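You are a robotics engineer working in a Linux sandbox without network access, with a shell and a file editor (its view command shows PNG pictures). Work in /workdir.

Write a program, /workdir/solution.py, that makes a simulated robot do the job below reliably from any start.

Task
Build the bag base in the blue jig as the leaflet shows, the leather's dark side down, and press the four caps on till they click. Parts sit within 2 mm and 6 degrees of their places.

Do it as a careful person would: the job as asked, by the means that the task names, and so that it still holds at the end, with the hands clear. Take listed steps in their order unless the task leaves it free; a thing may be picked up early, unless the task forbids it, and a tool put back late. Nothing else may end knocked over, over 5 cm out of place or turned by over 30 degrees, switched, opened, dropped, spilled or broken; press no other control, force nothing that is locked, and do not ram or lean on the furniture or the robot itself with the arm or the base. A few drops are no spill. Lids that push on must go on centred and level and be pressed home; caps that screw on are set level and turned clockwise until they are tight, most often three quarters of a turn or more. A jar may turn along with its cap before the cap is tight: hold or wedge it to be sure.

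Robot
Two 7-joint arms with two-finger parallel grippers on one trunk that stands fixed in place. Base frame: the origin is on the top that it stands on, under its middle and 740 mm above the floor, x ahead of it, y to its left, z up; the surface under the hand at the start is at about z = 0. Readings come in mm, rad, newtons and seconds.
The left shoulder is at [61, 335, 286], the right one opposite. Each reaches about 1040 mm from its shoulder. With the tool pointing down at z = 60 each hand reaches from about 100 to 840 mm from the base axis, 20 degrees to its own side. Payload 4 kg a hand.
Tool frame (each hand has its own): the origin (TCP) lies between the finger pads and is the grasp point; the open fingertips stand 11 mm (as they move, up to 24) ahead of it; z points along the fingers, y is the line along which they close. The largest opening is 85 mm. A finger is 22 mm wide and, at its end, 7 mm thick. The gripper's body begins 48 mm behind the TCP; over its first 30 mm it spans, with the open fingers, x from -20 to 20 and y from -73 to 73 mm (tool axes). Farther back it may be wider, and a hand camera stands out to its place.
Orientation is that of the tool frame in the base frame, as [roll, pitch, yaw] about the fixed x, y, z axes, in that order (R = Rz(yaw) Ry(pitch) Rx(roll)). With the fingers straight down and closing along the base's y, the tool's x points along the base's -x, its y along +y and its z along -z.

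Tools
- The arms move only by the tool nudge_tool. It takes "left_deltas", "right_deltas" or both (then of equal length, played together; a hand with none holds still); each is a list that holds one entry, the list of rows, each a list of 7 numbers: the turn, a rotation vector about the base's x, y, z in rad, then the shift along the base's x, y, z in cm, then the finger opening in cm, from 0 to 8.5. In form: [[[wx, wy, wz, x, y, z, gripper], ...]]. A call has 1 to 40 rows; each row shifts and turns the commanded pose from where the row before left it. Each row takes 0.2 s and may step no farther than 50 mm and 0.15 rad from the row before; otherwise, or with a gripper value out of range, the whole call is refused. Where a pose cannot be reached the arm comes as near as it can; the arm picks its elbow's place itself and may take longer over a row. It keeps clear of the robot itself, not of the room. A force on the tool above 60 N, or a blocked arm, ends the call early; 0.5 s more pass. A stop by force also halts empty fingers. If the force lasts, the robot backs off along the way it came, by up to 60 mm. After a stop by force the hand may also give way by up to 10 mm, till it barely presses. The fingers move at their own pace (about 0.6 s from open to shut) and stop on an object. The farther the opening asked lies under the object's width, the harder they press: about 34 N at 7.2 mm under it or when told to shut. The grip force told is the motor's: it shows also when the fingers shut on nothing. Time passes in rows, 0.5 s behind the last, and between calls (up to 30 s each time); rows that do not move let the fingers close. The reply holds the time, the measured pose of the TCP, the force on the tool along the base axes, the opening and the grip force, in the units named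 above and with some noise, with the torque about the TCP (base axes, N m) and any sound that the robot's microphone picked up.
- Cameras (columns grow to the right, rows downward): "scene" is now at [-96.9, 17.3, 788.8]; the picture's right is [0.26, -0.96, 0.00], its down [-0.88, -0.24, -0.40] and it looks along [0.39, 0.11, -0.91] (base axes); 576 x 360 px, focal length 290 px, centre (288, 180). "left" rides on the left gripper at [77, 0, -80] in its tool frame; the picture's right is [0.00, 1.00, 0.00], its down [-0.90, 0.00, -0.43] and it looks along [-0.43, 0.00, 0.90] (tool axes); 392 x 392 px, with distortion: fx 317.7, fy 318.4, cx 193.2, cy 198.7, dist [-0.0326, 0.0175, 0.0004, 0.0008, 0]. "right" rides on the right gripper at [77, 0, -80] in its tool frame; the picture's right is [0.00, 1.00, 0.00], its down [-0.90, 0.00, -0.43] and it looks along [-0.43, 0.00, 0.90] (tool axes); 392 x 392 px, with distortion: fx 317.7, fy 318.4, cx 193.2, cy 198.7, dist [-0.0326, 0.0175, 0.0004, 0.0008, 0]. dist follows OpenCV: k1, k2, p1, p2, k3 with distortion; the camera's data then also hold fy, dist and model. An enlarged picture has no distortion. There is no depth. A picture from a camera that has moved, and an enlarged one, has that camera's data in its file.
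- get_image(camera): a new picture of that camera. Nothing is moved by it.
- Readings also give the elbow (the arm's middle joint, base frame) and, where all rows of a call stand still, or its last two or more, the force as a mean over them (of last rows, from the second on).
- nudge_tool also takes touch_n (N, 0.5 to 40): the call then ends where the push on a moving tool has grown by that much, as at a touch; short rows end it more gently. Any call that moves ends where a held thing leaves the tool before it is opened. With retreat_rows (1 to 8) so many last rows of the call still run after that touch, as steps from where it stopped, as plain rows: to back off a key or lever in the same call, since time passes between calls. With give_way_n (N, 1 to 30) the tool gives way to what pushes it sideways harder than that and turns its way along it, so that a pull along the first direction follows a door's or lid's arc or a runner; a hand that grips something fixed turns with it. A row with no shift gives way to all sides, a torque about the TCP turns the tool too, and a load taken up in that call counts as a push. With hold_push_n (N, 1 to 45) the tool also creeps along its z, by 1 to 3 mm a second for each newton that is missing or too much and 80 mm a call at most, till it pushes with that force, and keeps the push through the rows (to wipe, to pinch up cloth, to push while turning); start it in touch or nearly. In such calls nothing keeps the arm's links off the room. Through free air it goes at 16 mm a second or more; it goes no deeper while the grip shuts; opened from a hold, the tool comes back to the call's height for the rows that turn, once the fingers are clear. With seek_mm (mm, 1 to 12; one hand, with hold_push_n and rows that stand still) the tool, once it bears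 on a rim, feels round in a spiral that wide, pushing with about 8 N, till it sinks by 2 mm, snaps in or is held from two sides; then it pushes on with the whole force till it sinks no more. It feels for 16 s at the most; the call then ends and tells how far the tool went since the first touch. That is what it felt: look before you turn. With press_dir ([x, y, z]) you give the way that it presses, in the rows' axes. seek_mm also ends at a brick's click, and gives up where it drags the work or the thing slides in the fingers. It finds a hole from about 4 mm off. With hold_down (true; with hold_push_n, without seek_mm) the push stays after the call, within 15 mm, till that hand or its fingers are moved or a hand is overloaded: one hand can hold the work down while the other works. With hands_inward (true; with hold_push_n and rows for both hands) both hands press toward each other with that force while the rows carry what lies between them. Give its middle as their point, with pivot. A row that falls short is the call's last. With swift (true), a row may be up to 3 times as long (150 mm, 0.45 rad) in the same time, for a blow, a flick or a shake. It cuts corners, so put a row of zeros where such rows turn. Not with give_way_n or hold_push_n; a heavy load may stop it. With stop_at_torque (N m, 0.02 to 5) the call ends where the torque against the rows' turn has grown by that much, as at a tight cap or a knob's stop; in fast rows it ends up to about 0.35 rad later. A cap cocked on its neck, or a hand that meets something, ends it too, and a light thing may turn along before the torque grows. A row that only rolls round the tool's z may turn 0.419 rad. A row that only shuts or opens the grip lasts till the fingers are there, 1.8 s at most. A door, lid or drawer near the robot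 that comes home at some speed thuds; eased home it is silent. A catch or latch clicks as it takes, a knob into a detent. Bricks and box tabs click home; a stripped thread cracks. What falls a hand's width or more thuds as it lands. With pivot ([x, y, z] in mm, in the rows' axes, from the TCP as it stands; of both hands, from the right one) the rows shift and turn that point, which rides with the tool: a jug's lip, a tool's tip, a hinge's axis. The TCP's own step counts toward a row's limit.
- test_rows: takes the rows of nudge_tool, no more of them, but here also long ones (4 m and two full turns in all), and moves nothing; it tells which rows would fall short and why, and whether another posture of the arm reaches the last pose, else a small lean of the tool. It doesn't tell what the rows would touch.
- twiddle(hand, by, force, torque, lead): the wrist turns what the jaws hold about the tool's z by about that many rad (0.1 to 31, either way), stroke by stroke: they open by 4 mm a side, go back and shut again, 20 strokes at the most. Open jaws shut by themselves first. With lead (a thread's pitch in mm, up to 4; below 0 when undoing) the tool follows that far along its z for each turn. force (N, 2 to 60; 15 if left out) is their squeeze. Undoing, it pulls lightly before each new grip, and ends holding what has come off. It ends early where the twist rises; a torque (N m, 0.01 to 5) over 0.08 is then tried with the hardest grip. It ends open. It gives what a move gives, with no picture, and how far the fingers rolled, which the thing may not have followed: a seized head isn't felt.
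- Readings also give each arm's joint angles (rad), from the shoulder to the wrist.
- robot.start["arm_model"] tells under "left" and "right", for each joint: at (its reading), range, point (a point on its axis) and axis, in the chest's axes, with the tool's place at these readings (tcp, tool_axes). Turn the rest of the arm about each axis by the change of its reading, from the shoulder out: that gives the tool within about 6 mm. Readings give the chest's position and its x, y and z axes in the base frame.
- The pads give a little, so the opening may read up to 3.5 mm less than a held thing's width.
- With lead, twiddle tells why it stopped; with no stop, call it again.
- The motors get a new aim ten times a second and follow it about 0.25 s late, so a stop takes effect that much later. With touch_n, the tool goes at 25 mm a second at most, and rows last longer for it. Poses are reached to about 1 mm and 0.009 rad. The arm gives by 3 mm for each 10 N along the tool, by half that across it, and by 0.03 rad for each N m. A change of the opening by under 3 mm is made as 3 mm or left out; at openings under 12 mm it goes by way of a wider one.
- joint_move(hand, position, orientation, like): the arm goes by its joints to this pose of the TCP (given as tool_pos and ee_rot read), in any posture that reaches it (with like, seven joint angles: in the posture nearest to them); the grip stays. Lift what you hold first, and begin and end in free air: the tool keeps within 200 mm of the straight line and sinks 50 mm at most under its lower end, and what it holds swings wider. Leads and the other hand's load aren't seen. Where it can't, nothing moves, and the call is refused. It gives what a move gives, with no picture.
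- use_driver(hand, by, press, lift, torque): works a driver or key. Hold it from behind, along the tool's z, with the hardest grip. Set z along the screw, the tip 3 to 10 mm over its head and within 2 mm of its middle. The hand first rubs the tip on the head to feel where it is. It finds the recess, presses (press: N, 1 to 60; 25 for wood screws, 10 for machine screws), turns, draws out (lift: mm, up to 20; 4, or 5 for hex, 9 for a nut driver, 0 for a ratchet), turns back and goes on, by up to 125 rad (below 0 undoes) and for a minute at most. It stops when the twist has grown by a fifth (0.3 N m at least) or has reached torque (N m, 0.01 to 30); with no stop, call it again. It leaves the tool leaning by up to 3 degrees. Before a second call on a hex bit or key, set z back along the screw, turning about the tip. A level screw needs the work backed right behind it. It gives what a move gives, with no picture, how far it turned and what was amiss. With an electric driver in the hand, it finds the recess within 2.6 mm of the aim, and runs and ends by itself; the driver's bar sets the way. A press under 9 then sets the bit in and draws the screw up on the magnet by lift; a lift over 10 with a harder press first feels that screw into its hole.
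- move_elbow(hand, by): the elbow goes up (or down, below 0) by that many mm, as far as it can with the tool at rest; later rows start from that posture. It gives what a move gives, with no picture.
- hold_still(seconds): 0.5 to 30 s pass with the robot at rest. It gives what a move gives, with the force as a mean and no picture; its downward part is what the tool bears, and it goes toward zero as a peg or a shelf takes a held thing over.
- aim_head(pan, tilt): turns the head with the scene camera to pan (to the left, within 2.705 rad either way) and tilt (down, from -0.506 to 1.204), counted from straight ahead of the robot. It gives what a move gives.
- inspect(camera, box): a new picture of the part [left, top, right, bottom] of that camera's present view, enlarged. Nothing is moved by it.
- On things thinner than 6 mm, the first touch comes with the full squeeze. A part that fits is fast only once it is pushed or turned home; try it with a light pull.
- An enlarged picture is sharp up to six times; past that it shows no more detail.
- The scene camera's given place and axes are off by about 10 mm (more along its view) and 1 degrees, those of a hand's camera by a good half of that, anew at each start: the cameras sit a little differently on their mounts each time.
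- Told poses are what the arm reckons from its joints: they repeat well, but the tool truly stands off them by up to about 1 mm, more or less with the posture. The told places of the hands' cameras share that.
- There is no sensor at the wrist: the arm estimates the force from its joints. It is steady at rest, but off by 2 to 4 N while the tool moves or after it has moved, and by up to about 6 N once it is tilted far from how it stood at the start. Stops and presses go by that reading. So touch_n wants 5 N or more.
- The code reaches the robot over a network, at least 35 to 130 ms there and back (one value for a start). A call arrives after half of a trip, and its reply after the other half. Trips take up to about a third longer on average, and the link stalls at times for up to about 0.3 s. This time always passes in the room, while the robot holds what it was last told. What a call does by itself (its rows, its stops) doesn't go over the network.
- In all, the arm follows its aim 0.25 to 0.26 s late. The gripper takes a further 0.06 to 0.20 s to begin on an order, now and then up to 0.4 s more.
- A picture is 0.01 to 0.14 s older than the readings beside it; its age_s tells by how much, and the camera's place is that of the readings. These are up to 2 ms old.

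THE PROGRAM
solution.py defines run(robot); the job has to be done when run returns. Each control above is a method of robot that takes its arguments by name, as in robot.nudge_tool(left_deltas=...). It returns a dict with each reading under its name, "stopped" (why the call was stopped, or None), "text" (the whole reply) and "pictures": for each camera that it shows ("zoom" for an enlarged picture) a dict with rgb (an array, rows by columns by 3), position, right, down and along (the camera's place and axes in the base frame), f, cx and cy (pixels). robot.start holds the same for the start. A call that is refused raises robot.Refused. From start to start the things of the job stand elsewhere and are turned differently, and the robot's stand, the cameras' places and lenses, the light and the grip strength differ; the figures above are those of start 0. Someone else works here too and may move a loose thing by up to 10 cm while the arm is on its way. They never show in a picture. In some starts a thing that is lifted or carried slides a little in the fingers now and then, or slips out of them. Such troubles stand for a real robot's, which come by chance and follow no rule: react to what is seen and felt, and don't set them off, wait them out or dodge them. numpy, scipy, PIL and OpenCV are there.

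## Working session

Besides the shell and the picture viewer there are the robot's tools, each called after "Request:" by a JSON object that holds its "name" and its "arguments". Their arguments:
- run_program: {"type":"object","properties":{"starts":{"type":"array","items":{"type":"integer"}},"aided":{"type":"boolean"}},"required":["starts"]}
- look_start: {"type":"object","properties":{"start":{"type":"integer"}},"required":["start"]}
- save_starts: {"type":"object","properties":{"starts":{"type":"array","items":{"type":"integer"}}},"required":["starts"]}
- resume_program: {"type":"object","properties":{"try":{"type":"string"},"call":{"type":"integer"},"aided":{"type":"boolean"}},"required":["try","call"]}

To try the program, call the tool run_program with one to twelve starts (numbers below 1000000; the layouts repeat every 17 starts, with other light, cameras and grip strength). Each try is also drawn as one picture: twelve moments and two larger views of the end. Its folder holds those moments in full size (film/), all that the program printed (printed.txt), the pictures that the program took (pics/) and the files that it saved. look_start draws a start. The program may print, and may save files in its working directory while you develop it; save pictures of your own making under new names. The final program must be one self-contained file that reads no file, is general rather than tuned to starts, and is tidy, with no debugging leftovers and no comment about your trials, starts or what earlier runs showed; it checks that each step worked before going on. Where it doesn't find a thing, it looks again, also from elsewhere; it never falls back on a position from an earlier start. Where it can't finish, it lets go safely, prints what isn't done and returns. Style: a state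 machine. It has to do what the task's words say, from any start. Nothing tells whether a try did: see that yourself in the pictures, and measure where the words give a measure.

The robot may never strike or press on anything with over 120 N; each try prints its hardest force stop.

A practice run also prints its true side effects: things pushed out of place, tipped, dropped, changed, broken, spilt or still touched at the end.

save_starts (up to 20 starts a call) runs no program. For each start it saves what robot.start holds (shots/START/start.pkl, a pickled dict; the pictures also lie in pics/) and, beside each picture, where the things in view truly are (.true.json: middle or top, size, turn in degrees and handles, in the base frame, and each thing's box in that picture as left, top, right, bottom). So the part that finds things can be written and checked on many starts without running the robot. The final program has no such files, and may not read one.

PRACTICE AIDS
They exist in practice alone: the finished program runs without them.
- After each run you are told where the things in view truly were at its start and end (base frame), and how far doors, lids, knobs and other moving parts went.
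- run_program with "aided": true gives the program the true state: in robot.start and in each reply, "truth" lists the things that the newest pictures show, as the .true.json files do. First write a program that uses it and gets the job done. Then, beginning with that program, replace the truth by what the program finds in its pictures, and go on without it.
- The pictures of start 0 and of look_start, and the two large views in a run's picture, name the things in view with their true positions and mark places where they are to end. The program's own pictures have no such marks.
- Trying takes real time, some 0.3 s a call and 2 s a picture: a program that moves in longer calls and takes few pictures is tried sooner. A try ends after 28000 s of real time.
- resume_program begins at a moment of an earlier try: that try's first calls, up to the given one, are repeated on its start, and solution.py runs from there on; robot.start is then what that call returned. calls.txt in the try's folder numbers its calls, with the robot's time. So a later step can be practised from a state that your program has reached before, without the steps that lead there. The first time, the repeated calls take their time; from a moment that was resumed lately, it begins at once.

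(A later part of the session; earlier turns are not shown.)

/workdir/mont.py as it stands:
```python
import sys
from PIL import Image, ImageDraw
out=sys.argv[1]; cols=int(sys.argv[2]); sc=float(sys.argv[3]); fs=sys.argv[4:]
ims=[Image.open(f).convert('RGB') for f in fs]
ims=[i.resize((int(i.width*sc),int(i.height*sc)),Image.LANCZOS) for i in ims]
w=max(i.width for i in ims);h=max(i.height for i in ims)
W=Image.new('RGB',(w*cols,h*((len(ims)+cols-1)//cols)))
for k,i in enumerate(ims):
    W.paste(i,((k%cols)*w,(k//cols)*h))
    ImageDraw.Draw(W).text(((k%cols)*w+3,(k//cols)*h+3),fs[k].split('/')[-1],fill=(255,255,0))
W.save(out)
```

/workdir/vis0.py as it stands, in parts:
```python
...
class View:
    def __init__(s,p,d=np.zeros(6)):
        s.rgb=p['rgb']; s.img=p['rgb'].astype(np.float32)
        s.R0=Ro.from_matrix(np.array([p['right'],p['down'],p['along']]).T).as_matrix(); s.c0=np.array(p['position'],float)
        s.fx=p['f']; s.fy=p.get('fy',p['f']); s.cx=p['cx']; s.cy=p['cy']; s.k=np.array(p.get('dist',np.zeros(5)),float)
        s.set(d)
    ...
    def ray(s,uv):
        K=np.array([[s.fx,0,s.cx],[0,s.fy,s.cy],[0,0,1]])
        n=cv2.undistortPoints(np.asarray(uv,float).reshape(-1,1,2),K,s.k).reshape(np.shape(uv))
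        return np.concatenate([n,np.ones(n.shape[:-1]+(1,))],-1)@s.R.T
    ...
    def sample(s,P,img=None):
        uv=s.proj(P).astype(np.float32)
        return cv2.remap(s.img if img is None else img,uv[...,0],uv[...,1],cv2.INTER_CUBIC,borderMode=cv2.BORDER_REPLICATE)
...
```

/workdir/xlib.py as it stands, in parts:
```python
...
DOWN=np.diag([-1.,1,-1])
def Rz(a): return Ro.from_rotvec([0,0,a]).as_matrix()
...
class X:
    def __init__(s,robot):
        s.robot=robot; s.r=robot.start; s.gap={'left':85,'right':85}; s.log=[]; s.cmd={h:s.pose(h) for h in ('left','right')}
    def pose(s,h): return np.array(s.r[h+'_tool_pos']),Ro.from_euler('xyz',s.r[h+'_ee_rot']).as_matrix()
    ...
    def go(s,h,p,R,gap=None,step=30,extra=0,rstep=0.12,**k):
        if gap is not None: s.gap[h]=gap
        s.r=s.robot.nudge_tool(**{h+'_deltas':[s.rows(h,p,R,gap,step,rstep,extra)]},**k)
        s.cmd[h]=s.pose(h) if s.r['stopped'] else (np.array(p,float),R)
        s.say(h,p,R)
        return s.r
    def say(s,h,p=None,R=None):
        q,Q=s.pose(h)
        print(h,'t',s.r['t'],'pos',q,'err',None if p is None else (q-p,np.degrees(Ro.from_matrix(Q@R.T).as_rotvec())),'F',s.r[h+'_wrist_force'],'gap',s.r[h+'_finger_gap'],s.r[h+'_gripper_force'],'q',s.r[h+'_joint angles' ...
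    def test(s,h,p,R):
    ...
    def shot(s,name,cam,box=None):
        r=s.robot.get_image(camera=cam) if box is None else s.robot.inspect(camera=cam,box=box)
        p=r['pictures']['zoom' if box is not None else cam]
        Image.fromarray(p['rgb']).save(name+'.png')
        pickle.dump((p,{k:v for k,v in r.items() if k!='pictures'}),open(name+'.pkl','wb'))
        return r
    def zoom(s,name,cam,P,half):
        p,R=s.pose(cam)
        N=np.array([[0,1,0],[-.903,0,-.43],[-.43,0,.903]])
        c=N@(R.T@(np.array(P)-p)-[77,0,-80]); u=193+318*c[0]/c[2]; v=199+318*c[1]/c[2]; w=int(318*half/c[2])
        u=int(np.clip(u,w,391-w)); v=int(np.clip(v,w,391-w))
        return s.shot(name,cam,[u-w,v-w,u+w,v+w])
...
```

View /tmp/a.png

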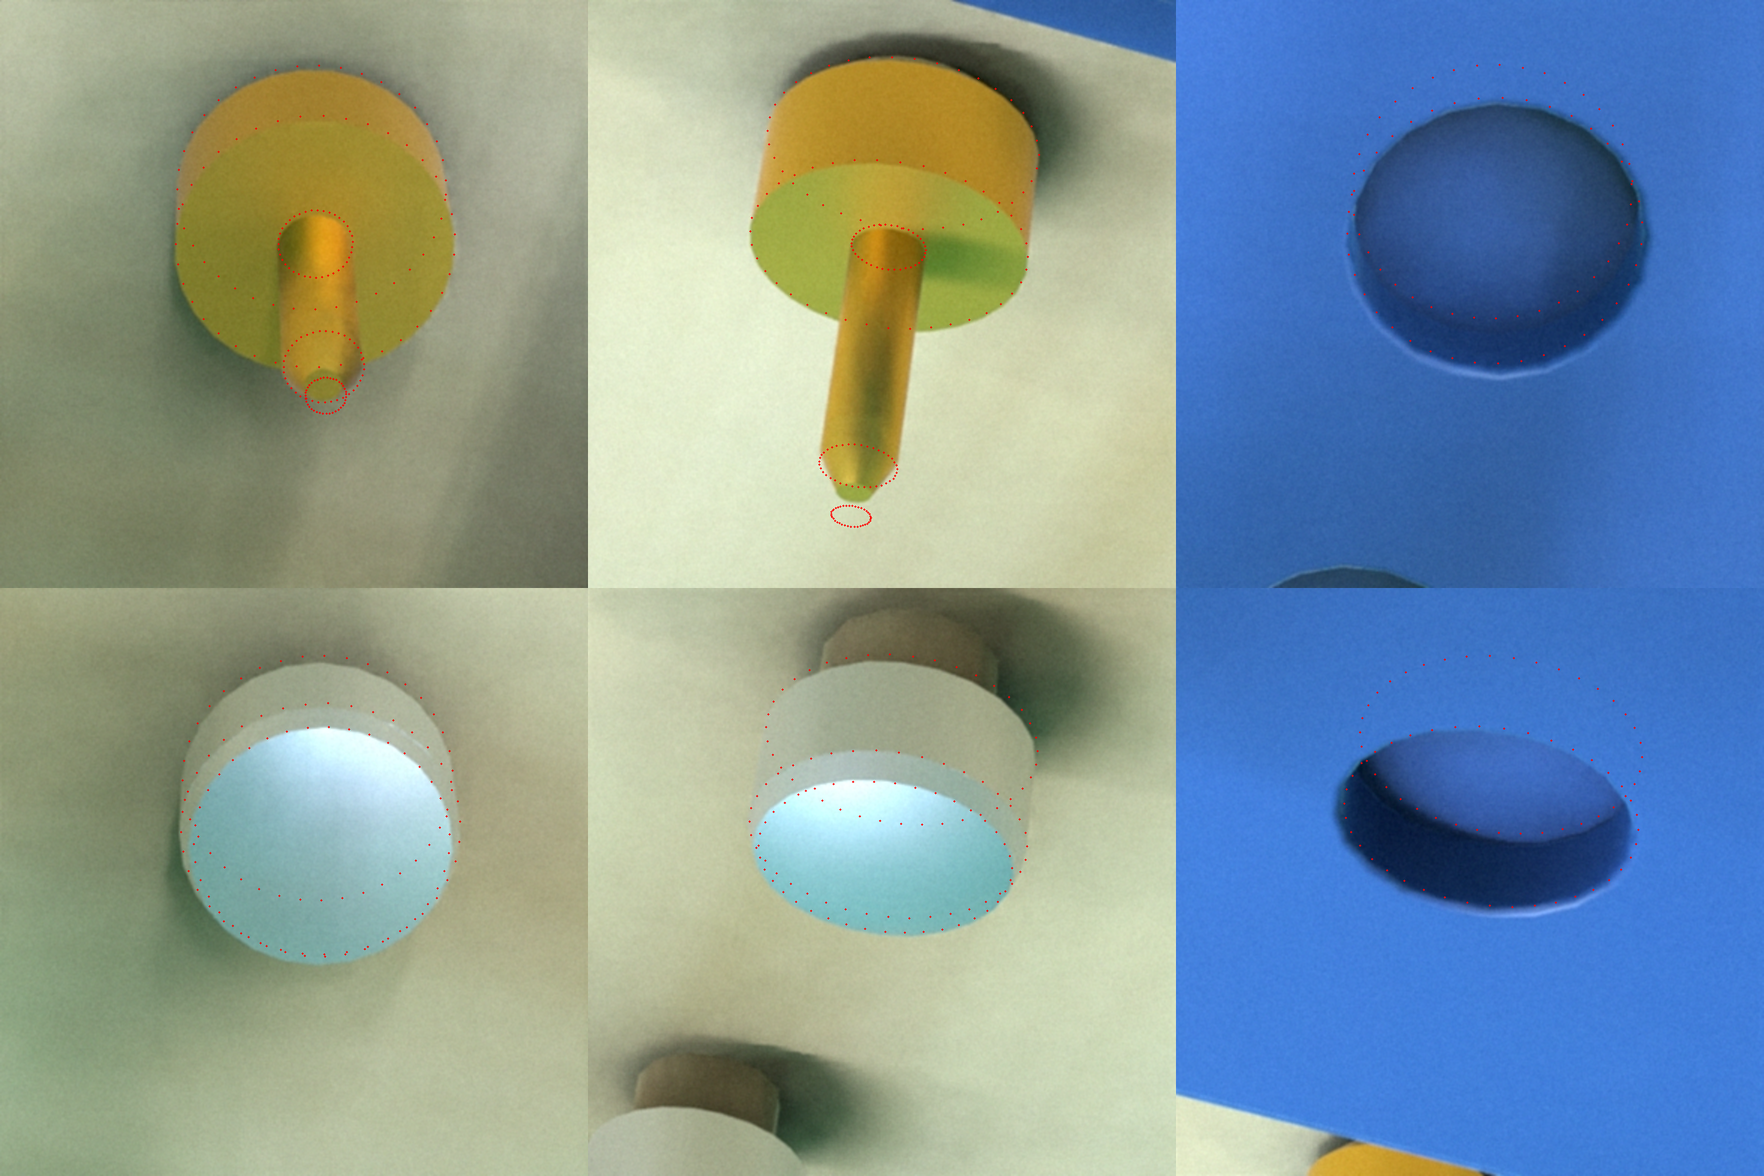

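```bash
cd /workdir; sed -i "s/s.cx=p\['cx'\]; s.cy=p\['cy'\]/s.cx=p['cx']-0.5; s.cy=p['cy']-0.5/" vis0.py; python3 cal0.py | sed -n 5,8p; python3 m0.py | head -3; python3 -c "
import numpy as np; print(list(np.load('/tmp/d.npy').round(5)))" | sed 's/np.float64//g' > /tmp/d.txt; cat /tmp/d.txt
cat > e3.py <<EOF
DL=np.array($(cat /tmp/d.txt))
EOF
cat >> e3.py <<'EOF'
mag=lambda g:np.linalg.norm(g,axis=-1)
def run(robot):
    x=X(robot)
    x.go('right',[400,-400,300],DOWN)
    x.go('left',[330,53,200],DOWN)
    P=np.array([220,53,70.])
    x.go('left',P,DOWN,gap=15,extra=2)
    print('still')
    for i in range(3):
        x.r=robot.hold_still(seconds=0.5); x.say('left',P,DOWN)
    print('steps')
    for d in [(.3,0,0)]*4+[(-.3,0,0)]*4+[(0,.3,0)]*3+[(0,-.3,0)]*3+[(0,0,-2)]*3+[(0,0,2)]*3:
        P=P+d; x.go('left',P,DOWN)
    print('touch')
    for g in (15,0,56):
        x.go('left',[220,53,57],DOWN,gap=g,extra=3)
        r=x.go('left',[220,53,42],DOWN,step=1,touch_n=6)
        x.r=robot.hold_still(seconds=0.5); x.say('left')
        x.go('left',[220,53,60],DOWN)
    print('foot')
    F=np.array([215.3,-91,16.5])
    x.go('left',F+[0,0,70],DOWN,gap=32)
    x.go('left',F+[0,0,19],DOWN,step=15)
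    x.zoom('g0','left',F,20)
    x.go('left',F+[0,0,19],DOWN,gap=0,extra=2)
    x.zoom('g1','left',F,20)
    x.go('left',F+[0,0,65],DOWN)
    K=np.array([233.5,-21,27.3])
    x.go('left',K+[0,0,50],DOWN)
    r=x.zoom('g2','left',K+[0,0,15],25)
    for off in (0,0.6,1.2,1.8,-1.2):
        print('off',off)
        T=K+[off,0,19+8+2]
        x.go('left',T,DOWN,step=10)
        for i in range(2):
            p,R=x.pose('left'); x.go('left',x.cmd['left'][0]+T-p,DOWN)
        x.go('left',x.cmd['left'][0]-[0,0,5.5],DOWN,step=1,touch_n=8)
        x.zoom(f'h{off}','left',K+[0,0,8],20)
        x.go('left',x.cmd['left'][0]+[0,0,8],DOWN,step=10)
EOF
cat xlib.py e3.py > solution.py
```

```text
56 [ -1.882   1.005 -12.793] [-0.497  0.317  0.281] [[203.153 -21.154  27.245]
 [203.495 128.73   27.333]
 [233.14  -21.225  27.31 ]
 [233.485 128.689  27.271]] 0.2011108287785295 7.976982727234758 0.14404820558820575
pocket (array([203.52 , -21.126,  27.3  ]), np.float64(8.038980557694662), np.float64(0.04729770261346733)) (array([203.541, -21.105,  27.3  ]), np.float64(8.058492261284616), np.float64(0.04888459528691769))
d30 (array([243.606, 248.457,  23.4  ]), np.float64(2.6991312800791603), np.float64(0.013164538839374407))
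d30 (array([273.661, 248.392,  23.4  ]), np.float64(2.697979052701799), np.float64(0.01662394799036515))
[(-1.88208), (1.00547), (-12.79317), (-0.00867), (0.00553), (0.00491)]
```

Request:
{"name": "run_program", "arguments": {"starts": [3], "aided": true}}

```text
start 3: the program ran to its end; ended at 72 s after 76 calls; force stops 0; side effects: bb foot1 is still touched; picture: runs/007_start3/film.png
truly, at the start (base frame, mm): brown leather panel middle [348.0, 323.0, 23.0], turned -90.0 degrees; grey stiffener panel middle [172.0, 323.0, 23.0], turned -90.0 degrees; red lining panel middle [260.0, 323.0, 23.0], turned -90.0 degrees; brass bag foot middle [410.0, -148.0, 7.0], turned 84.0 degrees; bag base leaflet middle [553.0, 330.0, 133.0], turned -94.0 degrees; bag base board middle [260.0, 53.0, 11.0], turned -90.0 degrees; blue base jig middle [220.0, 53.0, 19.0], turned -90.0 degrees; thread spool middle [635.0, -307.0, 32.0], turned -90.0 degrees; thread spool middle [650.0, -387.0, 32.0], turned -90.0 degrees
truly, at the end (base frame, mm): brown leather panel middle [348.0, 323.0, 23.0], turned -90.0 degrees; grey stiffener panel middle [172.0, 323.0, 23.0], turned -90.0 degrees; red lining panel middle [260.0, 323.0, 23.0], turned -90.0 degrees; brass bag foot middle [234.0, -21.0, 43.0], turned -168.0 degrees; silver rivet cap middle [290.0, -237.0, 19.0], turned -90.0 degrees; silver rivet cap middle [290.0, -287.0, 19.0], turned -90.0 degrees; blue base jig middle [220.0, 53.0, 19.0], turned -90.0 degrees; bag base board middle [260.0, 53.0, 11.0], turned -90.0 degrees; thread spool middle [640.0, -467.0, 32.0], turned -90.0 degrees; thread spool middle [650.0, -387.0, 32.0], turned -90.0 degrees; thread spool middle [635.0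, -307.0, 32.0], turned -90.0 degrees
 was asked; the commanded pose now lies on the row's line, as far along as the tool got []
left t 62.9 pos [235.  -19.5  64.7] err (array([0. , 1.5, 0.1]), array([-0.03, -0.  ,  0.15])) F [-0.7, -0.3, -1.1] gap 3.8 39.4 q [0.75, 0.632, -0.499, 2.007, 0.503, 0.625, 1.555] None []
off 1.8
left t 63.7 pos [234.9 -20.9  56.7] err (array([-0.4,  0.1,  0.4]), array([-0.21,  0.  , -0.02])) F [-1.2, -0.1, 0.7] gap 3.8 39.6 q [0.763, 0.648, -0.485, 2.012, 0.518, 0.6, 1.541] None []
left t 64.4 pos [234.9 -20.8  56.7] err (array([-0.8,  0.3,  0.8]), array([-0.21,  0.  , -0.02])) F [-1.5, -1.0, 2.6] gap 3.8 40.4 q [0.763, 0.648, -0.485, 2.014, 0.52, 0.599, 1.541] None []
left t 65.2 pos [235.  -20.8  56.7] err (array([-1.1,  0.5,  1.2]), array([-0.21,  0.11, -0.09])) F [-3.0, -1.0, 3.0] gap 3.8 39.7 q [0.759, 0.648, -0.487, 2.012, 0.518, 0.6, 1.545] None []
left t 66.7 pos [234.9 -20.8  56.7] err (array([-1.2,  0.5,  6.7]), array([-0.21,  0.11, -0.09])) F [-1.3, 0.3, 1.0] gap 3.8 39.2 q [0.759, 0.648, -0.487, 2.012, 0.52, 0.6, 1.543] stopped in row 5 (left hand): the force on the tool changed by as much as was asked; the commanded pose now lies on the row's line, as far along as the tool got []
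left t 67.6 pos [235.8 -20.1  64.5] err (array([ 0.9,  0.7, -0.2]), array([0.26, 0.11, 0.03])) F [-0.8, 0.7, -1.7] gap 3.8 39.5 q [0.75, 0.635, -0.503, 2.0, 0.504, 0.637, 1.555] None []
off -1.2
left t 68.4 pos [233.7 -21.1  56.8] err (array([ 1.4, -0.1,  0.5]), array([ 0.26, -0.  , -0.09])) F [0.9, -0.5, 2.4] gap 3.8 39.1 q [0.768, 0.651, -0.487, 2.007, 0.52, 0.613, 1.536] None []
left t 69.1 pos [233.6 -21.   56.8] err (array([ 2.7, -0.1,  1. ]), array([ 0.09, -0.29,  0.03])) F [3.5, -1.0, 2.4] gap 3.8 39.7 q [0.771, 0.648, -0.483, 2.012, 0.524, 0.606, 1.531] None []
left t 69.9 pos [233.5 -20.9  56.8] err (array([3.9, 0. , 1.5]), array([ 0.09, -0.4 ,  0.15])) F [5.1, -0.9, 2.3] gap 3.8 39.8 q [0.775, 0.646, -0.482, 2.014, 0.525, 0.604, 1.525] None []
left t 71.3 pos [233.5 -21.   56.9] err (array([ 3.9, -0.1,  7.1]), array([ 0.09, -0.4 ,  0.03])) F [0.6, 0.3, 1.8] gap 3.8 39.4 q [0.775, 0.646, -0.48, 2.014, 0.527, 0.604, 1.524] stopped in row 4 (left hand): the force on the tool changed by as much as was asked; the commanded pose now lies on the row's line, as far along as the tool got []
left t 72.2 pos [233.4 -21.   64.8] err (array([-0.1,  0. , -0.1]), array([0.09, 0.11, 0.09])) F [-0.5, 1.2, -0.3] gap 3.8 39.7 q [0.752, 0.634, -0.504, 2.004, 0.506, 0.63, 1.548] None []
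```

```bash
cd /workdir/runs/007_start3; sed 's/array//g; s/ q \[[^]]*\]//; s/left t//; s/\[\]$//; s/  */ /g' printed.txt | cut -c1-200; python3 ../../mont.py /tmp/a.png 4 1.1 g*.png h*.png
```

```text
right t 2.2 pos [ 399.6 -400.3 301. ] err (([-0.4, -0.3, 1. ]), ([ 0.21, -0.17, -0.09])) F [-0.4, 2.7, 1.4] gap 85.1 0.0 None 
 4.2 pos [329.4 53.3 199.4] err (([-0.6, 0.3, -0.6]), ([0.21, 0. , 0.03])) F [0.0, 2.8, 1.2] gap 85.1 0.0 None 
 6.3 pos [219.9 53.6 69. ] err (([-0.1, 0.6, -1. ]), ([0.21, 0.11, 0.09])) F [-1.8, 1.0, -1.8] gap 14.7 0.1 None 
still
 7.4 pos [220. 53.5 69.1] err (([ 0. , 0.5, -0.9]), ([0.21, 0.17, 0.09])) F [-1.7, 1.1, -1.8] gap 14.7 0.0 None 
 8.4 pos [220. 53.5 69.1] err (([ 0. , 0.5, -0.9]), ([0.21, 0.17, 0.09])) F [-1.7, 0.9, -1.8] gap 14.7 0.1 None 
 9.5 pos [220. 53.5 69.1] err (([ 0. , 0.5, -0.9]), ([0.21, 0.17, 0.09])) F [-1.8, 1.0, -1.8] gap 14.7 0.0 None 
steps
 10.3 pos [220. 53.5 69.1] err (([-0.3, 0.5, -0.9]), ([0.21, 0.17, 0.09])) F [-1.8, 0.9, -1.8] gap 14.7 0.0 None 
 11.0 pos [221. 53.4 69.2] err (([ 0.4, 0.4, -0.8]), ([0.21, 0.17, 0.09])) F [-1.3, 0.7, -0.7] gap 14.7 0.1 None 
 11.8 pos [220.9 53.4 69.1] err (([-0. , 0.4, -0.9]), ([0.21, 0.17, 0.09])) F [-1.2, 0.6, -0.6] gap 14.7 0.1 None 
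 12.5 pos [220.9 53.4 69.2] err (([-0.3, 0.4, -0.8]), ([0.21, 0.17, 0.09])) F [-1.1, 0.5, -0.6] gap 14.7 0.1 None 
 13.3 pos [220.9 53.4 69.2] err (([-0. , 0.4, -0.8]), ([0.21, 0.17, 0.09])) F [-1.1, 0.6, -0.7] gap 14.7 0.0 None 
 14.0 pos [220.9 53.4 69.2] err (([ 0.3, 0.4, -0.8]), ([0.21, 0.17, 0.09])) F [-1.1, 0.5, -0.6] gap 14.7 0.1 None 
 14.8 pos [220.9 53.4 69.1] err (([ 0.6, 0.4, -0.9]), ([0.21, 0.17, 0.09])) F [-1.2, 0.5, -0.6] gap 14.7 0.0 None 
 15.6 pos [219.9 53.4 69. ] err (([-0.1, 0.4, -1. ]), ([0.21, 0.11, 0.09])) F [-0.6, 1.3, 0.2] gap 14.7 0.0 None 
 16.3 pos [220. 53.4 69.1] err (([ 0. , 0.1, -0.9]), ([0.21, 0.11, 0.09])) F [-0.6, 1.4, 0.2] gap 14.7 0.0 None 
 17.1 pos [219.9 53.4 69. ] err (([-0.1, -0.2, -1. ]), ([0.21, 0.17, 0.09])) F [-0.7, 1.4, 0.3] gap 14.7 0.0 None 
 17.8 pos [220. 54.5 69.1] err (([ 0. , 0.6, -0.9]), ([0.21, 0.17, 0.09])) F [-0.7, 1.7, -0.8] gap 14.7 0.0 None 
 18.6 pos [220. 54.5 69.1] err (([ 0. , 0.9, -0.9]), ([0.21, 0.11, 0.09])) F [-0.7, 1.7, -0.9] gap 14.7 0.1 None 
 19.3 pos [219.9 53.5 69.2] err (([-0.1, 0.2, -0.8]), ([0.21, 0.17, 0.09])) F [-0.9, 1.4, -1.1] gap 14.7 0.0 None 
 20.1 pos [219.9 53.5 69.1] err (([-0.1, 0.5, -0.9]), ([0.21, 0.17, 0.09])) F [-0.9, 1.4, -1.1] gap 14.7 0.1 None 
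 20.8 pos [220. 53.4 67.5] err (([ 0. , 0.4, -0.5]), ([0.26, 0.17, 0.09])) F [-1.3, 0.7, -0.2] gap 14.7 0.1 None 
 21.6 pos [220.1 53.3 65.4] err (([ 0.1, 0.3, -0.6]), ([0.26, 0.17, 0.09])) F [-1.1, 2.0, -0.2] gap 14.7 0.0 None 
 22.3 pos [220.1 53.4 63.3] err (([ 0.1, 0.4, -0.7]), ([0.26, 0.17, 0.09])) F [0.0, -0.6, 0.3] gap 14.7 0.0 None 
 23.1 pos [220.5 53.3 65.5] err (([ 0.5, 0.3, -0.5]), ([0.21, 0.11, 0.09])) F [0.1, 0.8, -1.0] gap 14.7 0.0 None 
 23.9 pos [220.4 53.1 67.6] err (([ 0.4, 0.1, -0.4]), ([0.21, 0.11, 0.09])) F [0.2, 1.1, -1.0] gap 14.7 0.1 None 
 24.6 pos [220.1 53.2 69.3] err (([ 0.1, 0.2, -0.7]), ([0.21, 0.11, 0.09])) F [0.5, 1.5, 0.1] gap 14.7 0.1 None 
touch
 26.0 pos [219.7 53.4 56.6] err (([-0.3, 0.4, -0.4]), ([0.26, 0.17, 0.09])) F [-0.2, 0.0, 0.1] gap 14.7 0.1 None 
 28.1 pos [219.8 53.2 52.1] err (([-0.2, 0.2, 10.1]), ([0.21, 0.17, 0.09])) F [-1.7, 0.5, 1.1] gap 14.7 0.0 stopped in row 8 (left hand): the force on the tool changed by as much as was asked; the com
 29.1 pos [220. 53.2 52.1] err None F [-1.6, 0.3, 1.0] gap 14.7 0.0 None 
 29.9 pos [220. 53.5 60.1] err (([0. , 0.5, 0.1]), ([-0.26, -0.4 , 0.09])) F [-0.7, 0.6, 0.0] gap 14.7 0.0 None 
 31.2 pos [219.8 53.4 57.1] err (([-0.2, 0.4, 0.1]), ([-0.26, -0.4 , 0.09])) F [0.6, 3.2, 0.3] gap 0.0 35.5 None 
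 33.2 pos [220.2 53.4 51.7] err (([0.2, 0.4, 9.7]), ([-0.21, -0.4 , 0.09])) F [0.6, 2.3, 0.6] gap 0.0 34.9 stopped in row 7 (left hand): the force on the tool changed by as much as was asked; the comm
 34.2 pos [220.3 53.3 51.7] err None F [0.7, 2.4, 0.3] gap 0.0 34.9 None 
 35.0 pos [220.2 53. 60.1] err (([0.2, 0. , 0.1]), ([-0.32, 0.11, 0.09])) F [-0.7, -0.3, -0.6] gap 0.0 34.8 None 
 36.4 pos [220.4 53. 57. ] err (([0.4, 0. , 0. ]), ([ 0.09, 0.06, -0.32])) F [0.5, 0.5, 0.9] gap 56.0 0.1 None 
 39.5 pos [219.6 52.7 47.5] err (([-0.4, -0.3, 5.5]), ([ 0.09, 0.06, -0.32])) F [-0.9, 0.2, 0.9] gap 56.0 0.1 stopped in row 13 (left hand): the force on the tool changed by as much as was asked; the 
 40.6 pos [219.6 52.7 47.5] err None F [-1.1, 0.3, 0.4] gap 56.0 0.1 None 
 41.3 pos [220.7 52.4 59.7] err (([ 0.7, -0.6, -0.3]), ([0.02, 0.11, 0.09])) F [-1.1, 0.8, -1.5] gap 56.0 0.0 None 
foot
 42.9 pos [215.5 -91.1 86.2] err (([ 0.2, -0.1, -0.3]), ([0.21, 0.11, 0.09])) F [-0.5, 0.9, 0.0] gap 32.0 0.1 None 
 44.2 pos [216. -91.3 40.2] err (([ 0.7, -0.3, 4.7]), ([0.26, 0. , 0.21])) F [0.6, 1.7, 10.1] gap 32.3 1.7 None 
 46.0 pos [216.2 -89.4 41.3] err (([0.9, 1.6, 5.8]), ([ 0.09, -0.11, 0.21])) F [-1.4, 8.2, 14.7] gap 10.9 43.7 None 
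 47.1 pos [215.9 -91. 81.4] err (([ 0.6, 0. , -0.1]), ([-0.21, -0. , 0.21])) F [-1.3, 0.5, 0.0] gap 3.8 39.8 None 
 48.2 pos [233.7 -20.7 77.2] err (([ 0.2, 0.3, -0.1]), ([-0.32, -0. , 0.09])) F [-1.7, -0.3, 0.0] gap 3.8 39.7 None 
off 0
 49.5 pos [234.2 -21.4 56.7] err (([ 0.7, -0.4, 0.4]), ([-0.21, -0. , 0.21])) F [-0.7, 2.0, 3.2] gap 3.8 40.4 None 
 50.3 pos [233.7 -21. 56.7] err (([ 0.9, -0.4, 0.8]), ([-0.32, -0.12, 0.21])) F [-0.1, 1.0, 4.4] gap 3.8 39.6 None 
 51.0 pos [233.7 -20.9 56.7] err (([ 1.1, -0.3, 1.2]), ([-0.32, -0.12, 0.21])) F [0.0, 1.0, 4.4] gap 3.8 40.1 None 
 52.5 pos [233.8 -21. 56.7] err (([ 1.2, -0.4, 6.7]), ([-0.21, -0. , 0.21])) F [-0.2, 1.4, 2.4] gap 3.8 39.9 stopped in row 4 (left hand): the force on the tool changed by as much as was asked; the co
 53.4 pos [233.4 -20.6 64.7] err (([-0.4, 0.4, 0. ]), ([0.32, 0.11, 0.09])) F [0.4, -1.0, -0.4] gap 3.8 40.2 None 
off 0.6
 54.1 pos [233.8 -21.2 56.5] err (([-0.3, -0.2, 0.2]), ([0.21, 0. , 0.09])) F [1.3, 0.3, 1.4] gap 3.8 39.7 None 
 55.0 pos [233.7 -21.1 56.5] err (([-0.7, -0.3, 0.4]), ([0.02, 0. , 0.03])) F [1.0, -0.4, 2.5] gap 3.8 39.7 None 
 55.8 pos [233.8 -21.1 56.5] err (([-1. , -0.4, 0.6]), ([0.02, 0. , 0.03])) F [0.6, -0.5, 3.0] gap 3.8 40.0 None 
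 57.3 pos [233.8 -21.1 56.5] err (([-1. , -0.4, 6.1]), ([0.09, 0.11, 0.09])) F [-0.1, 0.4, 1.3] gap 3.8 39.8 stopped in row 5 (left hand): the force on the tool changed by as much as was asked; the co
 58.2 pos [234.5 -20.1 64.8] err (([0.7, 1. , 0.3]), ([0.21, 0.06, 0.09])) F [-1.3, 0.7, -0.7] gap 3.8 39.9 None 
off 1.2
 58.9 pos [235. -21.1 56.6] err (([ 0.3, -0.1, 0.3]), ([-0.03, -0. , 0.03])) F [-0.9, -2.1, 1.4] gap 3.8 39.9 None 
 59.7 pos [235. -21. 56.6] err (([ 0.6, -0.1, 0.6]), ([-0.03, -0. , 0.03])) F [-0.6, -3.2, -0.7] gap 3.8 39.1 None 
 60.5 pos [235. -21. 56.6] err (([ 0.9, -0.1, 0.9]), ([-0.03, -0. , 0.03])) F [-0.9, -3.2, 1.6] gap 3.8 40.1 None 
 62.0 pos [235. -21. 56.6] err (([ 0.9, -0.1, 6.4]), ([-0.09, -0. , 0.03])) F [-0.7, -1.6, 0.0] gap 3.8 40.1 stopped in row 5 (left hand): the force on the tool changed by as much as was asked; the co
 62.9 pos [235. -19.5 64.7] err (([0. , 1.5, 0.1]), ([-0.03, -0. , 0.15])) F [-0.7, -0.3, -1.1] gap 3.8 39.4 None 
off 1.8
 63.7 pos [234.9 -20.9 56.7] err (([-0.4, 0.1, 0.4]), ([-0.21, 0. , -0.02])) F [-1.2, -0.1, 0.7] gap 3.8 39.6 None 
 64.4 pos [234.9 -20.8 56.7] err (([-0.8, 0.3, 0.8]), ([-0.21, 0. , -0.02])) F [-1.5, -1.0, 2.6] gap 3.8 40.4 None 
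 65.2 pos [235. -20.8 56.7] err (([-1.1, 0.5, 1.2]), ([-0.21, 0.11, -0.09])) F [-3.0, -1.0, 3.0] gap 3.8 39.7 None 
 66.7 pos [234.9 -20.8 56.7] err (([-1.2, 0.5, 6.7]), ([-0.21, 0.11, -0.09])) F [-1.3, 0.3, 1.0] gap 3.8 39.2 stopped in row 5 (left hand): the force on the tool changed by as much as was asked; the c
 67.6 pos [235.8 -20.1 64.5] err (([ 0.9, 0.7, -0.2]), ([0.26, 0.11, 0.03])) F [-0.8, 0.7, -1.7] gap 3.8 39.5 None 
off -1.2
 68.4 pos [233.7 -21.1 56.8] err (([ 1.4, -0.1, 0.5]), ([ 0.26, -0. , -0.09])) F [0.9, -0.5, 2.4] gap 3.8 39.1 None 
 69.1 pos [233.6 -21. 56.8] err (([ 2.7, -0.1, 1. ]), ([ 0.09, -0.29, 0.03])) F [3.5, -1.0, 2.4] gap 3.8 39.7 None 
 69.9 pos [233.5 -20.9 56.8] err (([3.9, 0. , 1.5]), ([ 0.09, -0.4 , 0.15])) F [5.1, -0.9, 2.3] gap 3.8 39.8 None 
 71.3 pos [233.5 -21. 56.9] err (([ 3.9, -0.1, 7.1]), ([ 0.09, -0.4 , 0.03])) F [0.6, 0.3, 1.8] gap 3.8 39.4 stopped in row 4 (left hand): the force on the tool changed by as much as was asked; the co
 72.2 pos [233.4 -21. 64.8] err (([-0.1, 0. , -0.1]), ([0.09, 0.11, 0.09])) F [-0.5, 1.2, -0.3] gap 3.8 39.7 None 
```

View /tmp/a.png

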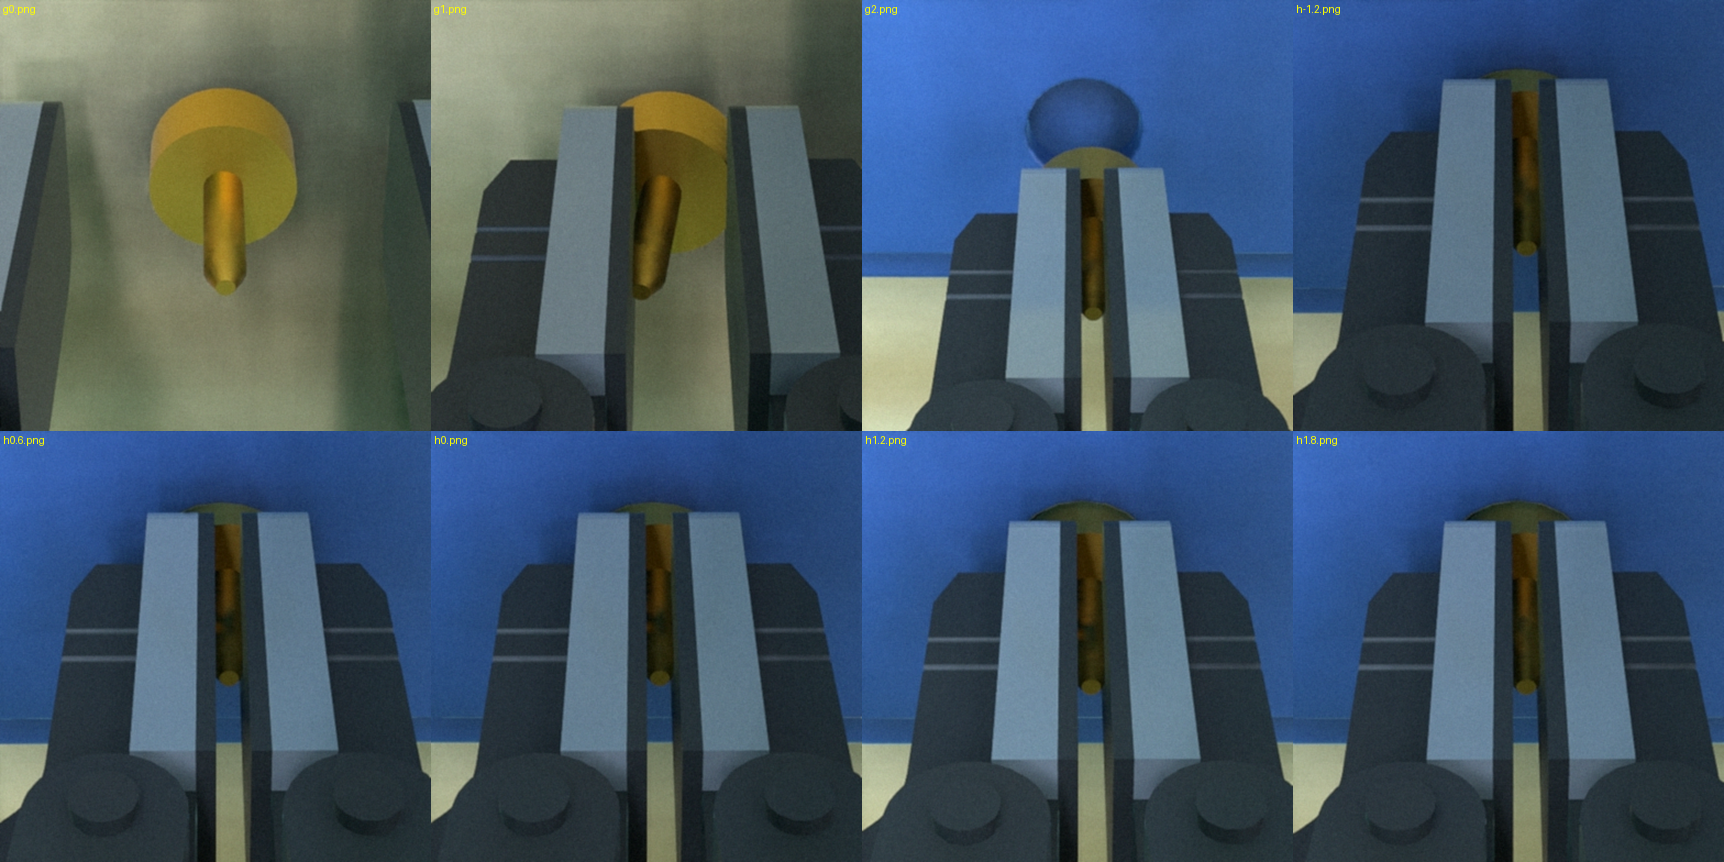

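```bash
cd /workdir; cat > conv.py <<'EOF'
from vis0 import *
D='runs/005_start3/'
for a,b in (('a2','a3'),('a4','a5')):
    A=View(pickle.load(open(D+a+'.pkl','rb'))[0]);B=View(pickle.load(open(D+b+'.pkl','rb'))[0])
    B.c=A.c;B.R=A.R
    uv=np.stack(np.meshgrid(np.arange(392.),np.arange(392.)),-1)
    W=A.sample(A.c+B.ray(uv))
    g=lambda im:cv2.GaussianBlur(im.mean(-1).astype('f'),(0,0),3)
    M=np.eye(2,3,dtype='f'); print(cv2.findTransformECC(g(W),g(B.img),M,cv2.MOTION_TRANSLATION)[1][:,2]/3.0, B.fx,B.cx,B.cy)
EOF
python3 conv.py
python3 - <<'EOF'
s=open('/workdir/xlib.py').read()
i=s.index("        print(h,'t'"); j=s.index("\n",i)
s=s[:i]+"""        if s.quiet: return
        f=lambda a,n=1:' '.join(f'{v:.{n}f}' for v in a)
        extra=[l for l in s.r['text'].split('\\n') if not l.startswith(('left','right','t:','chest','head'))]
        print(h[0],s.r['t'],f(q),'|',('' if p is None else f(q-p)+' | '+f(np.degrees(Ro.from_matrix(Q@R.T).as_rotvec()))),'| F',f(s.r[h+'_wrist_force']),'g',s.r[h+'_finger_gap'],s.r[h+'_gripper_force'],str(extra)[:200] if extra else '',(s.r['stopped'] or '')[:60])"""+s[j:]
s=s.replace("s.log=[];","s.quiet=False;")
open('/workdir/xlib.py','w').write(s)
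EOF
cat > e4.py <<'EOF'
def run(robot):
    x=X(robot); x.quiet=True
    x.go('right',[400,-400,300],DOWN)
    x.go('left',[330,53,200],DOWN)
    P=np.array([300,0,110.])
    x.go('left',P,DOWN,gap=14,extra=2); x.quiet=False
    for d in [(0,0,-3),(0,0,-3),(.3,0,-3),(.3,0,-3),(-.3,0,-3),(0,.3,-3),(0,.3,-3),(0,-.3,-3),(0,0,-3)]:
        P=P+d; x.go('left',P,DOWN)
    print('yaw')
    for a in (0.03,0.0,0.03,0.003,0.03,0.006,0.03,-0.003):
        x.go('left',P,Rz(a)@DOWN)
    print('push jig'); x.quiet=True
    x.go('left',[285,130,70],DOWN,gap=0);x.go('left',[285,130,38],DOWN); x.quiet=False
    x.go('left',[265,130,38],DOWN,step=1,touch_n=15)
    x.quiet=True
    x.go('left',[285,130,38],DOWN);x.go('left',[285,130,90],DOWN,gap=14)
    # foot by the pin
    F=np.array([215.3,-91,16.5]); R=Rz(1.57)@DOWN
    x.go('left',F+[0,0,70],R); x.go('left',F+[0,0,26],R,step=15); x.go('left',F+[0,0,26],R,gap=0,extra=2)
    x.zoom('g0','left',F,20)
    x.go('left',F+[0,0,65],R)
    K=np.array([233.5,-21,27.3])
    x.go('left',K+[0,0,55],DOWN); x.zoom('g1','left',K+[0,0,15],25)
    x.go('left',K+[0,0,38],DOWN,step=10); x.quiet=False
    x.go('left',K+[0,0,26],DOWN,step=2,touch_n=6)
    x.go('left',x.cmd['left'][0],DOWN,gap=14,extra=2); x.quiet=True
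    x.go('left',K+[0,0,70],DOWN); x.zoom('g2','left',K+[0,0,10],25)
    # cap
    C=np.array([288.2,-136.4,22.])
    x.go('left',C+[0,0,60],DOWN,gap=26); x.go('left',C+[0,0,17],DOWN,step=15); x.quiet=False
    x.go('left',C+[0,0,17],DOWN,gap=0,extra=2); x.zoom('g3','left',C,20)
    x.go('left',C+[0,0,65],DOWN); x.go('left',K+[0,0,65],DOWN); x.zoom('g4','left',K+[0,0,25],25)
    x.go('left',K+[0,0,47],DOWN,step=10)
    x.go('left',K+[0,0,32],DOWN,step=2,touch_n=6);x.zoom('g5','left',K+[0,0,20],20)
    x.go('left',x.cmd['left'][0],DOWN,gap=26,extra=2)
    x.go('left',K+[0,0,60],DOWN);x.zoom('g6','left',K+[0,0,20],20)
    x.go('left',K+[0,0,60],DOWN,gap=0,extra=2)
    x.go('left',K+[0,0,32],DOWN,step=2,touch_n=6)
    for f in (10,15,20,25,30,40):
        x.r=robot.nudge_tool(left_deltas=[[[0,0,0,0,0,0,0]]*5],hold_push_n=f); x.say('left')
    x.cmd['left']=x.pose('left')
    x.go('left',K+[0,0,70],DOWN,gap=30);x.zoom('g7','left',K+[0,0,20],20)
    # leather
    x.quiet=True; L=np.array([346.5,323.5,24.4]); R=Rz(np.pi/2)@DOWN
    x.go('left',[346,200,120],R,gap=70); x.go('left',L+[0,0,100],R); x.shot('g8','left')
    x.go('left',L+[0,0,30],R); x.quiet=False
    x.go('left',L+[0,0,13.5],R,step=5)
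    x.go('left',L+[0,0,13.5],R,gap=52,extra=3)
    x.go('left',L+[0,0,60],R); x.shot('g9','left')
    x.go('left',L+[0,0,14],R,step=10); x.go('left',L+[0,0,14],R,gap=70,extra=3); x.go('left',L+[0,0,100],R)
    x.go('left',[346,200,200],R)
EOF
cat xlib.py e4.py > solution.py
```

```text
[-0.692 -0.214] 953.3 190.2 327.1
[ 0.175 -0.241] 952.1 190.2 -4.1
```

Request:
{"name": "run_program", "arguments": {"starts": [3], "aided": true}}

```text
start 3: the program ran to its end; ended at 88 s after 72 calls; force stops 0; side effects: none; picture: runs/008_start3/film.png
truly, at the start (base frame, mm): brown leather panel middle [348.0, 323.0, 23.0], turned -90.0 degrees; grey stiffener panel middle [172.0, 323.0, 23.0], turned -90.0 degrees; red lining panel middle [260.0, 323.0, 23.0], turned -90.0 degrees; brass bag foot middle [410.0, -148.0, 7.0], turned 84.0 degrees; bag base leaflet middle [553.0, 330.0, 133.0], turned -94.0 degrees; bag base board middle [260.0, 53.0, 11.0], turned -90.0 degrees; blue base jig middle [220.0, 53.0, 19.0], turned -90.0 degrees; thread spool middle [635.0, -307.0, 32.0], turned -90.0 degrees; thread spool middle [650.0, -387.0, 32.0], turned -90.0 degrees
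truly, at the end (base frame, mm): brown leather panel middle [344.0, 322.0, 23.0], turned -90.0 degrees; grey stiffener panel middle [172.0, 323.0, 23.0], turned -90.0 degrees; red lining panel middle [260.0, 323.0, 23.0], turned -90.0 degrees; brass bag foot middle [235.0, -21.0, 35.0], turned 100.0 degrees; silver rivet cap middle [290.0, -33.0, 13.0], turned -90.0 degrees; silver rivet cap middle [290.0, -237.0, 19.0], turned -90.0 degrees; silver rivet cap middle [290.0, -287.0, 19.0], turned -90.0 degrees; bag base board middle [260.0, 53.0, 11.0], turned -90.0 degrees; blue base jig middle [218.0, 53.0, 19.0], turned -89.0 degrees; bag base leaflet middle [553.0, 330.0, 133.0], turned -94.0 degrees; thread spool middle [640.0, -467.0, 32.0], turned -90.0 degrees; thread spool middle [650.0, -387.0, 32.0], turned -90.0 degrees; thread spool middle [635.0, -307.0, 32.0], turned -90.0 degrees
ed; the commanded pose now lies on the row's line, as far along as the tool got"] stopped in row 6 (left hand): the force on the tool changed 
l 42.1 234.1 -21.5 56.3 | -0.2 0.0 0.0 | -0.3 0.1 -0.1 | F 0.3 1.9 0.1 g 14.1 0.0  
l 47.5 286.8 -136.3 38.8 | -1.4 0.1 -0.2 | 0.0 -0.1 -0.1 | F -2.0 0.2 1.4 g 14.7 43.7  
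l 48.6 287.7 -136.4 87.2 | -0.5 0.0 0.2 | 0.0 -0.1 -0.1 | F -0.2 0.2 -1.6 g 14.7 43.3  
l 50.1 233.3 -20.9 92.9 | -0.2 0.1 0.6 | -0.1 -0.1 -0.1 | F -1.6 0.5 0.4 g 14.7 44.3  
l 51.3 232.2 -21.3 74.3 | -1.3 -0.3 0.0 | 0.0 -0.1 -0.1 | F -0.5 1.8 0.1 g 14.7 44.0  
l 52.7 233.4 -21.2 70.9 | -0.1 -0.2 11.6 | 0.0 -0.1 -0.1 | F -0.8 1.7 1.0 g 14.7 43.7 ["stopped in row 5 (left hand): the force on the tool changed by as much as was asked; the commanded pose now lies on the row's line, as far along as the tool got"] stopped in row 5 (left hand): the force on the tool changed 
l 54.0 233.4 -21.1 70.9 | 0.0 0.1 0.0 | 0.0 -0.1 -0.1 | F -1.0 1.9 0.6 g 25.9 0.0  
l 54.8 232.8 -21.0 87.6 | -0.7 0.0 0.3 | -0.1 -0.1 -0.1 | F -1.3 1.7 0.2 g 25.9 0.1  
l 56.5 232.8 -21.2 87.6 | -0.7 -0.2 0.3 | 0.0 -0.1 -0.1 | F -1.3 1.5 0.5 g 0.0 34.9  
l 59.2 232.8 -21.1 70.9 | -0.7 -0.1 11.6 | 0.0 -0.1 -0.1 | F -0.1 0.2 1.7 g 0.0 35.2 ["stopped in row 11 (left hand): the force on the tool changed by as much as was asked; the commanded pose now lies on the row's line, as far along as the tool got"] stopped in row 11 (left hand): the force on the tool changed
l 60.8 233.2 -21.4 70.5 |  | F -0.9 1.2 9.8 g 0.0 33.9  
l 62.3 233.4 -22.0 70.5 |  | F -2.1 2.2 14.1 g 0.0 33.6  
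l 63.9 233.4 -22.3 70.3 |  | F -1.6 3.2 20.5 g 0.0 33.9  
l 65.4 233.5 -22.3 70.2 |  | F -1.8 3.4 24.7 g 0.0 34.5  
l 67.0 234.4 -23.0 70.2 |  | F -2.3 5.3 31.9 g 0.0 33.8  
l 68.5 235.2 -26.2 70.3 |  | F -1.8 1.8 37.4 g 0.0 33.6  
l 69.8 231.2 -16.3 80.0 | -2.3 4.7 -17.3 | 0.7 0.8 0.4 | F -1.7 1.3 -0.7 g 30.1 0.0  
l 77.5 344.6 329.3 24.5 | -1.9 5.8 -13.4 | -0.6 0.5 0.1 | F -1.8 2.1 13.3 g 70.7 4.0  
l 80.1 345.9 329.4 28.9 | -0.6 5.9 -9.0 | -0.4 0.1 0.1 | F 0.6 0.8 21.2 g 55.7 20.2  
l 81.0 343.1 329.1 66.5 | -3.4 5.6 -17.9 | -0.7 0.6 0.1 | F -0.5 1.0 -1.5 g 55.7 19.9  
l 82.8 343.7 328.6 28.8 | -2.8 5.1 -9.6 | -0.5 0.1 0.1 | F -3.4 0.9 22.0 g 55.7 19.5  
l 84.8 343.6 328.5 28.9 | -2.9 5.0 -9.5 | -0.5 0.1 0.1 | F -0.1 1.5 1.3 g 70.7 0.0  
l 86.0 343.6 328.8 107.0 | -2.9 5.3 -17.4 | -0.9 0.5 0.1 | F -0.8 -0.1 -0.2 g 70.7 0.2  
l 87.7 342.4 205.3 182.9 | -3.6 5.3 -17.1 | -0.8 0.8 0.1 | F -1.0 0.3 -1.3 g 70.7 0.1
```

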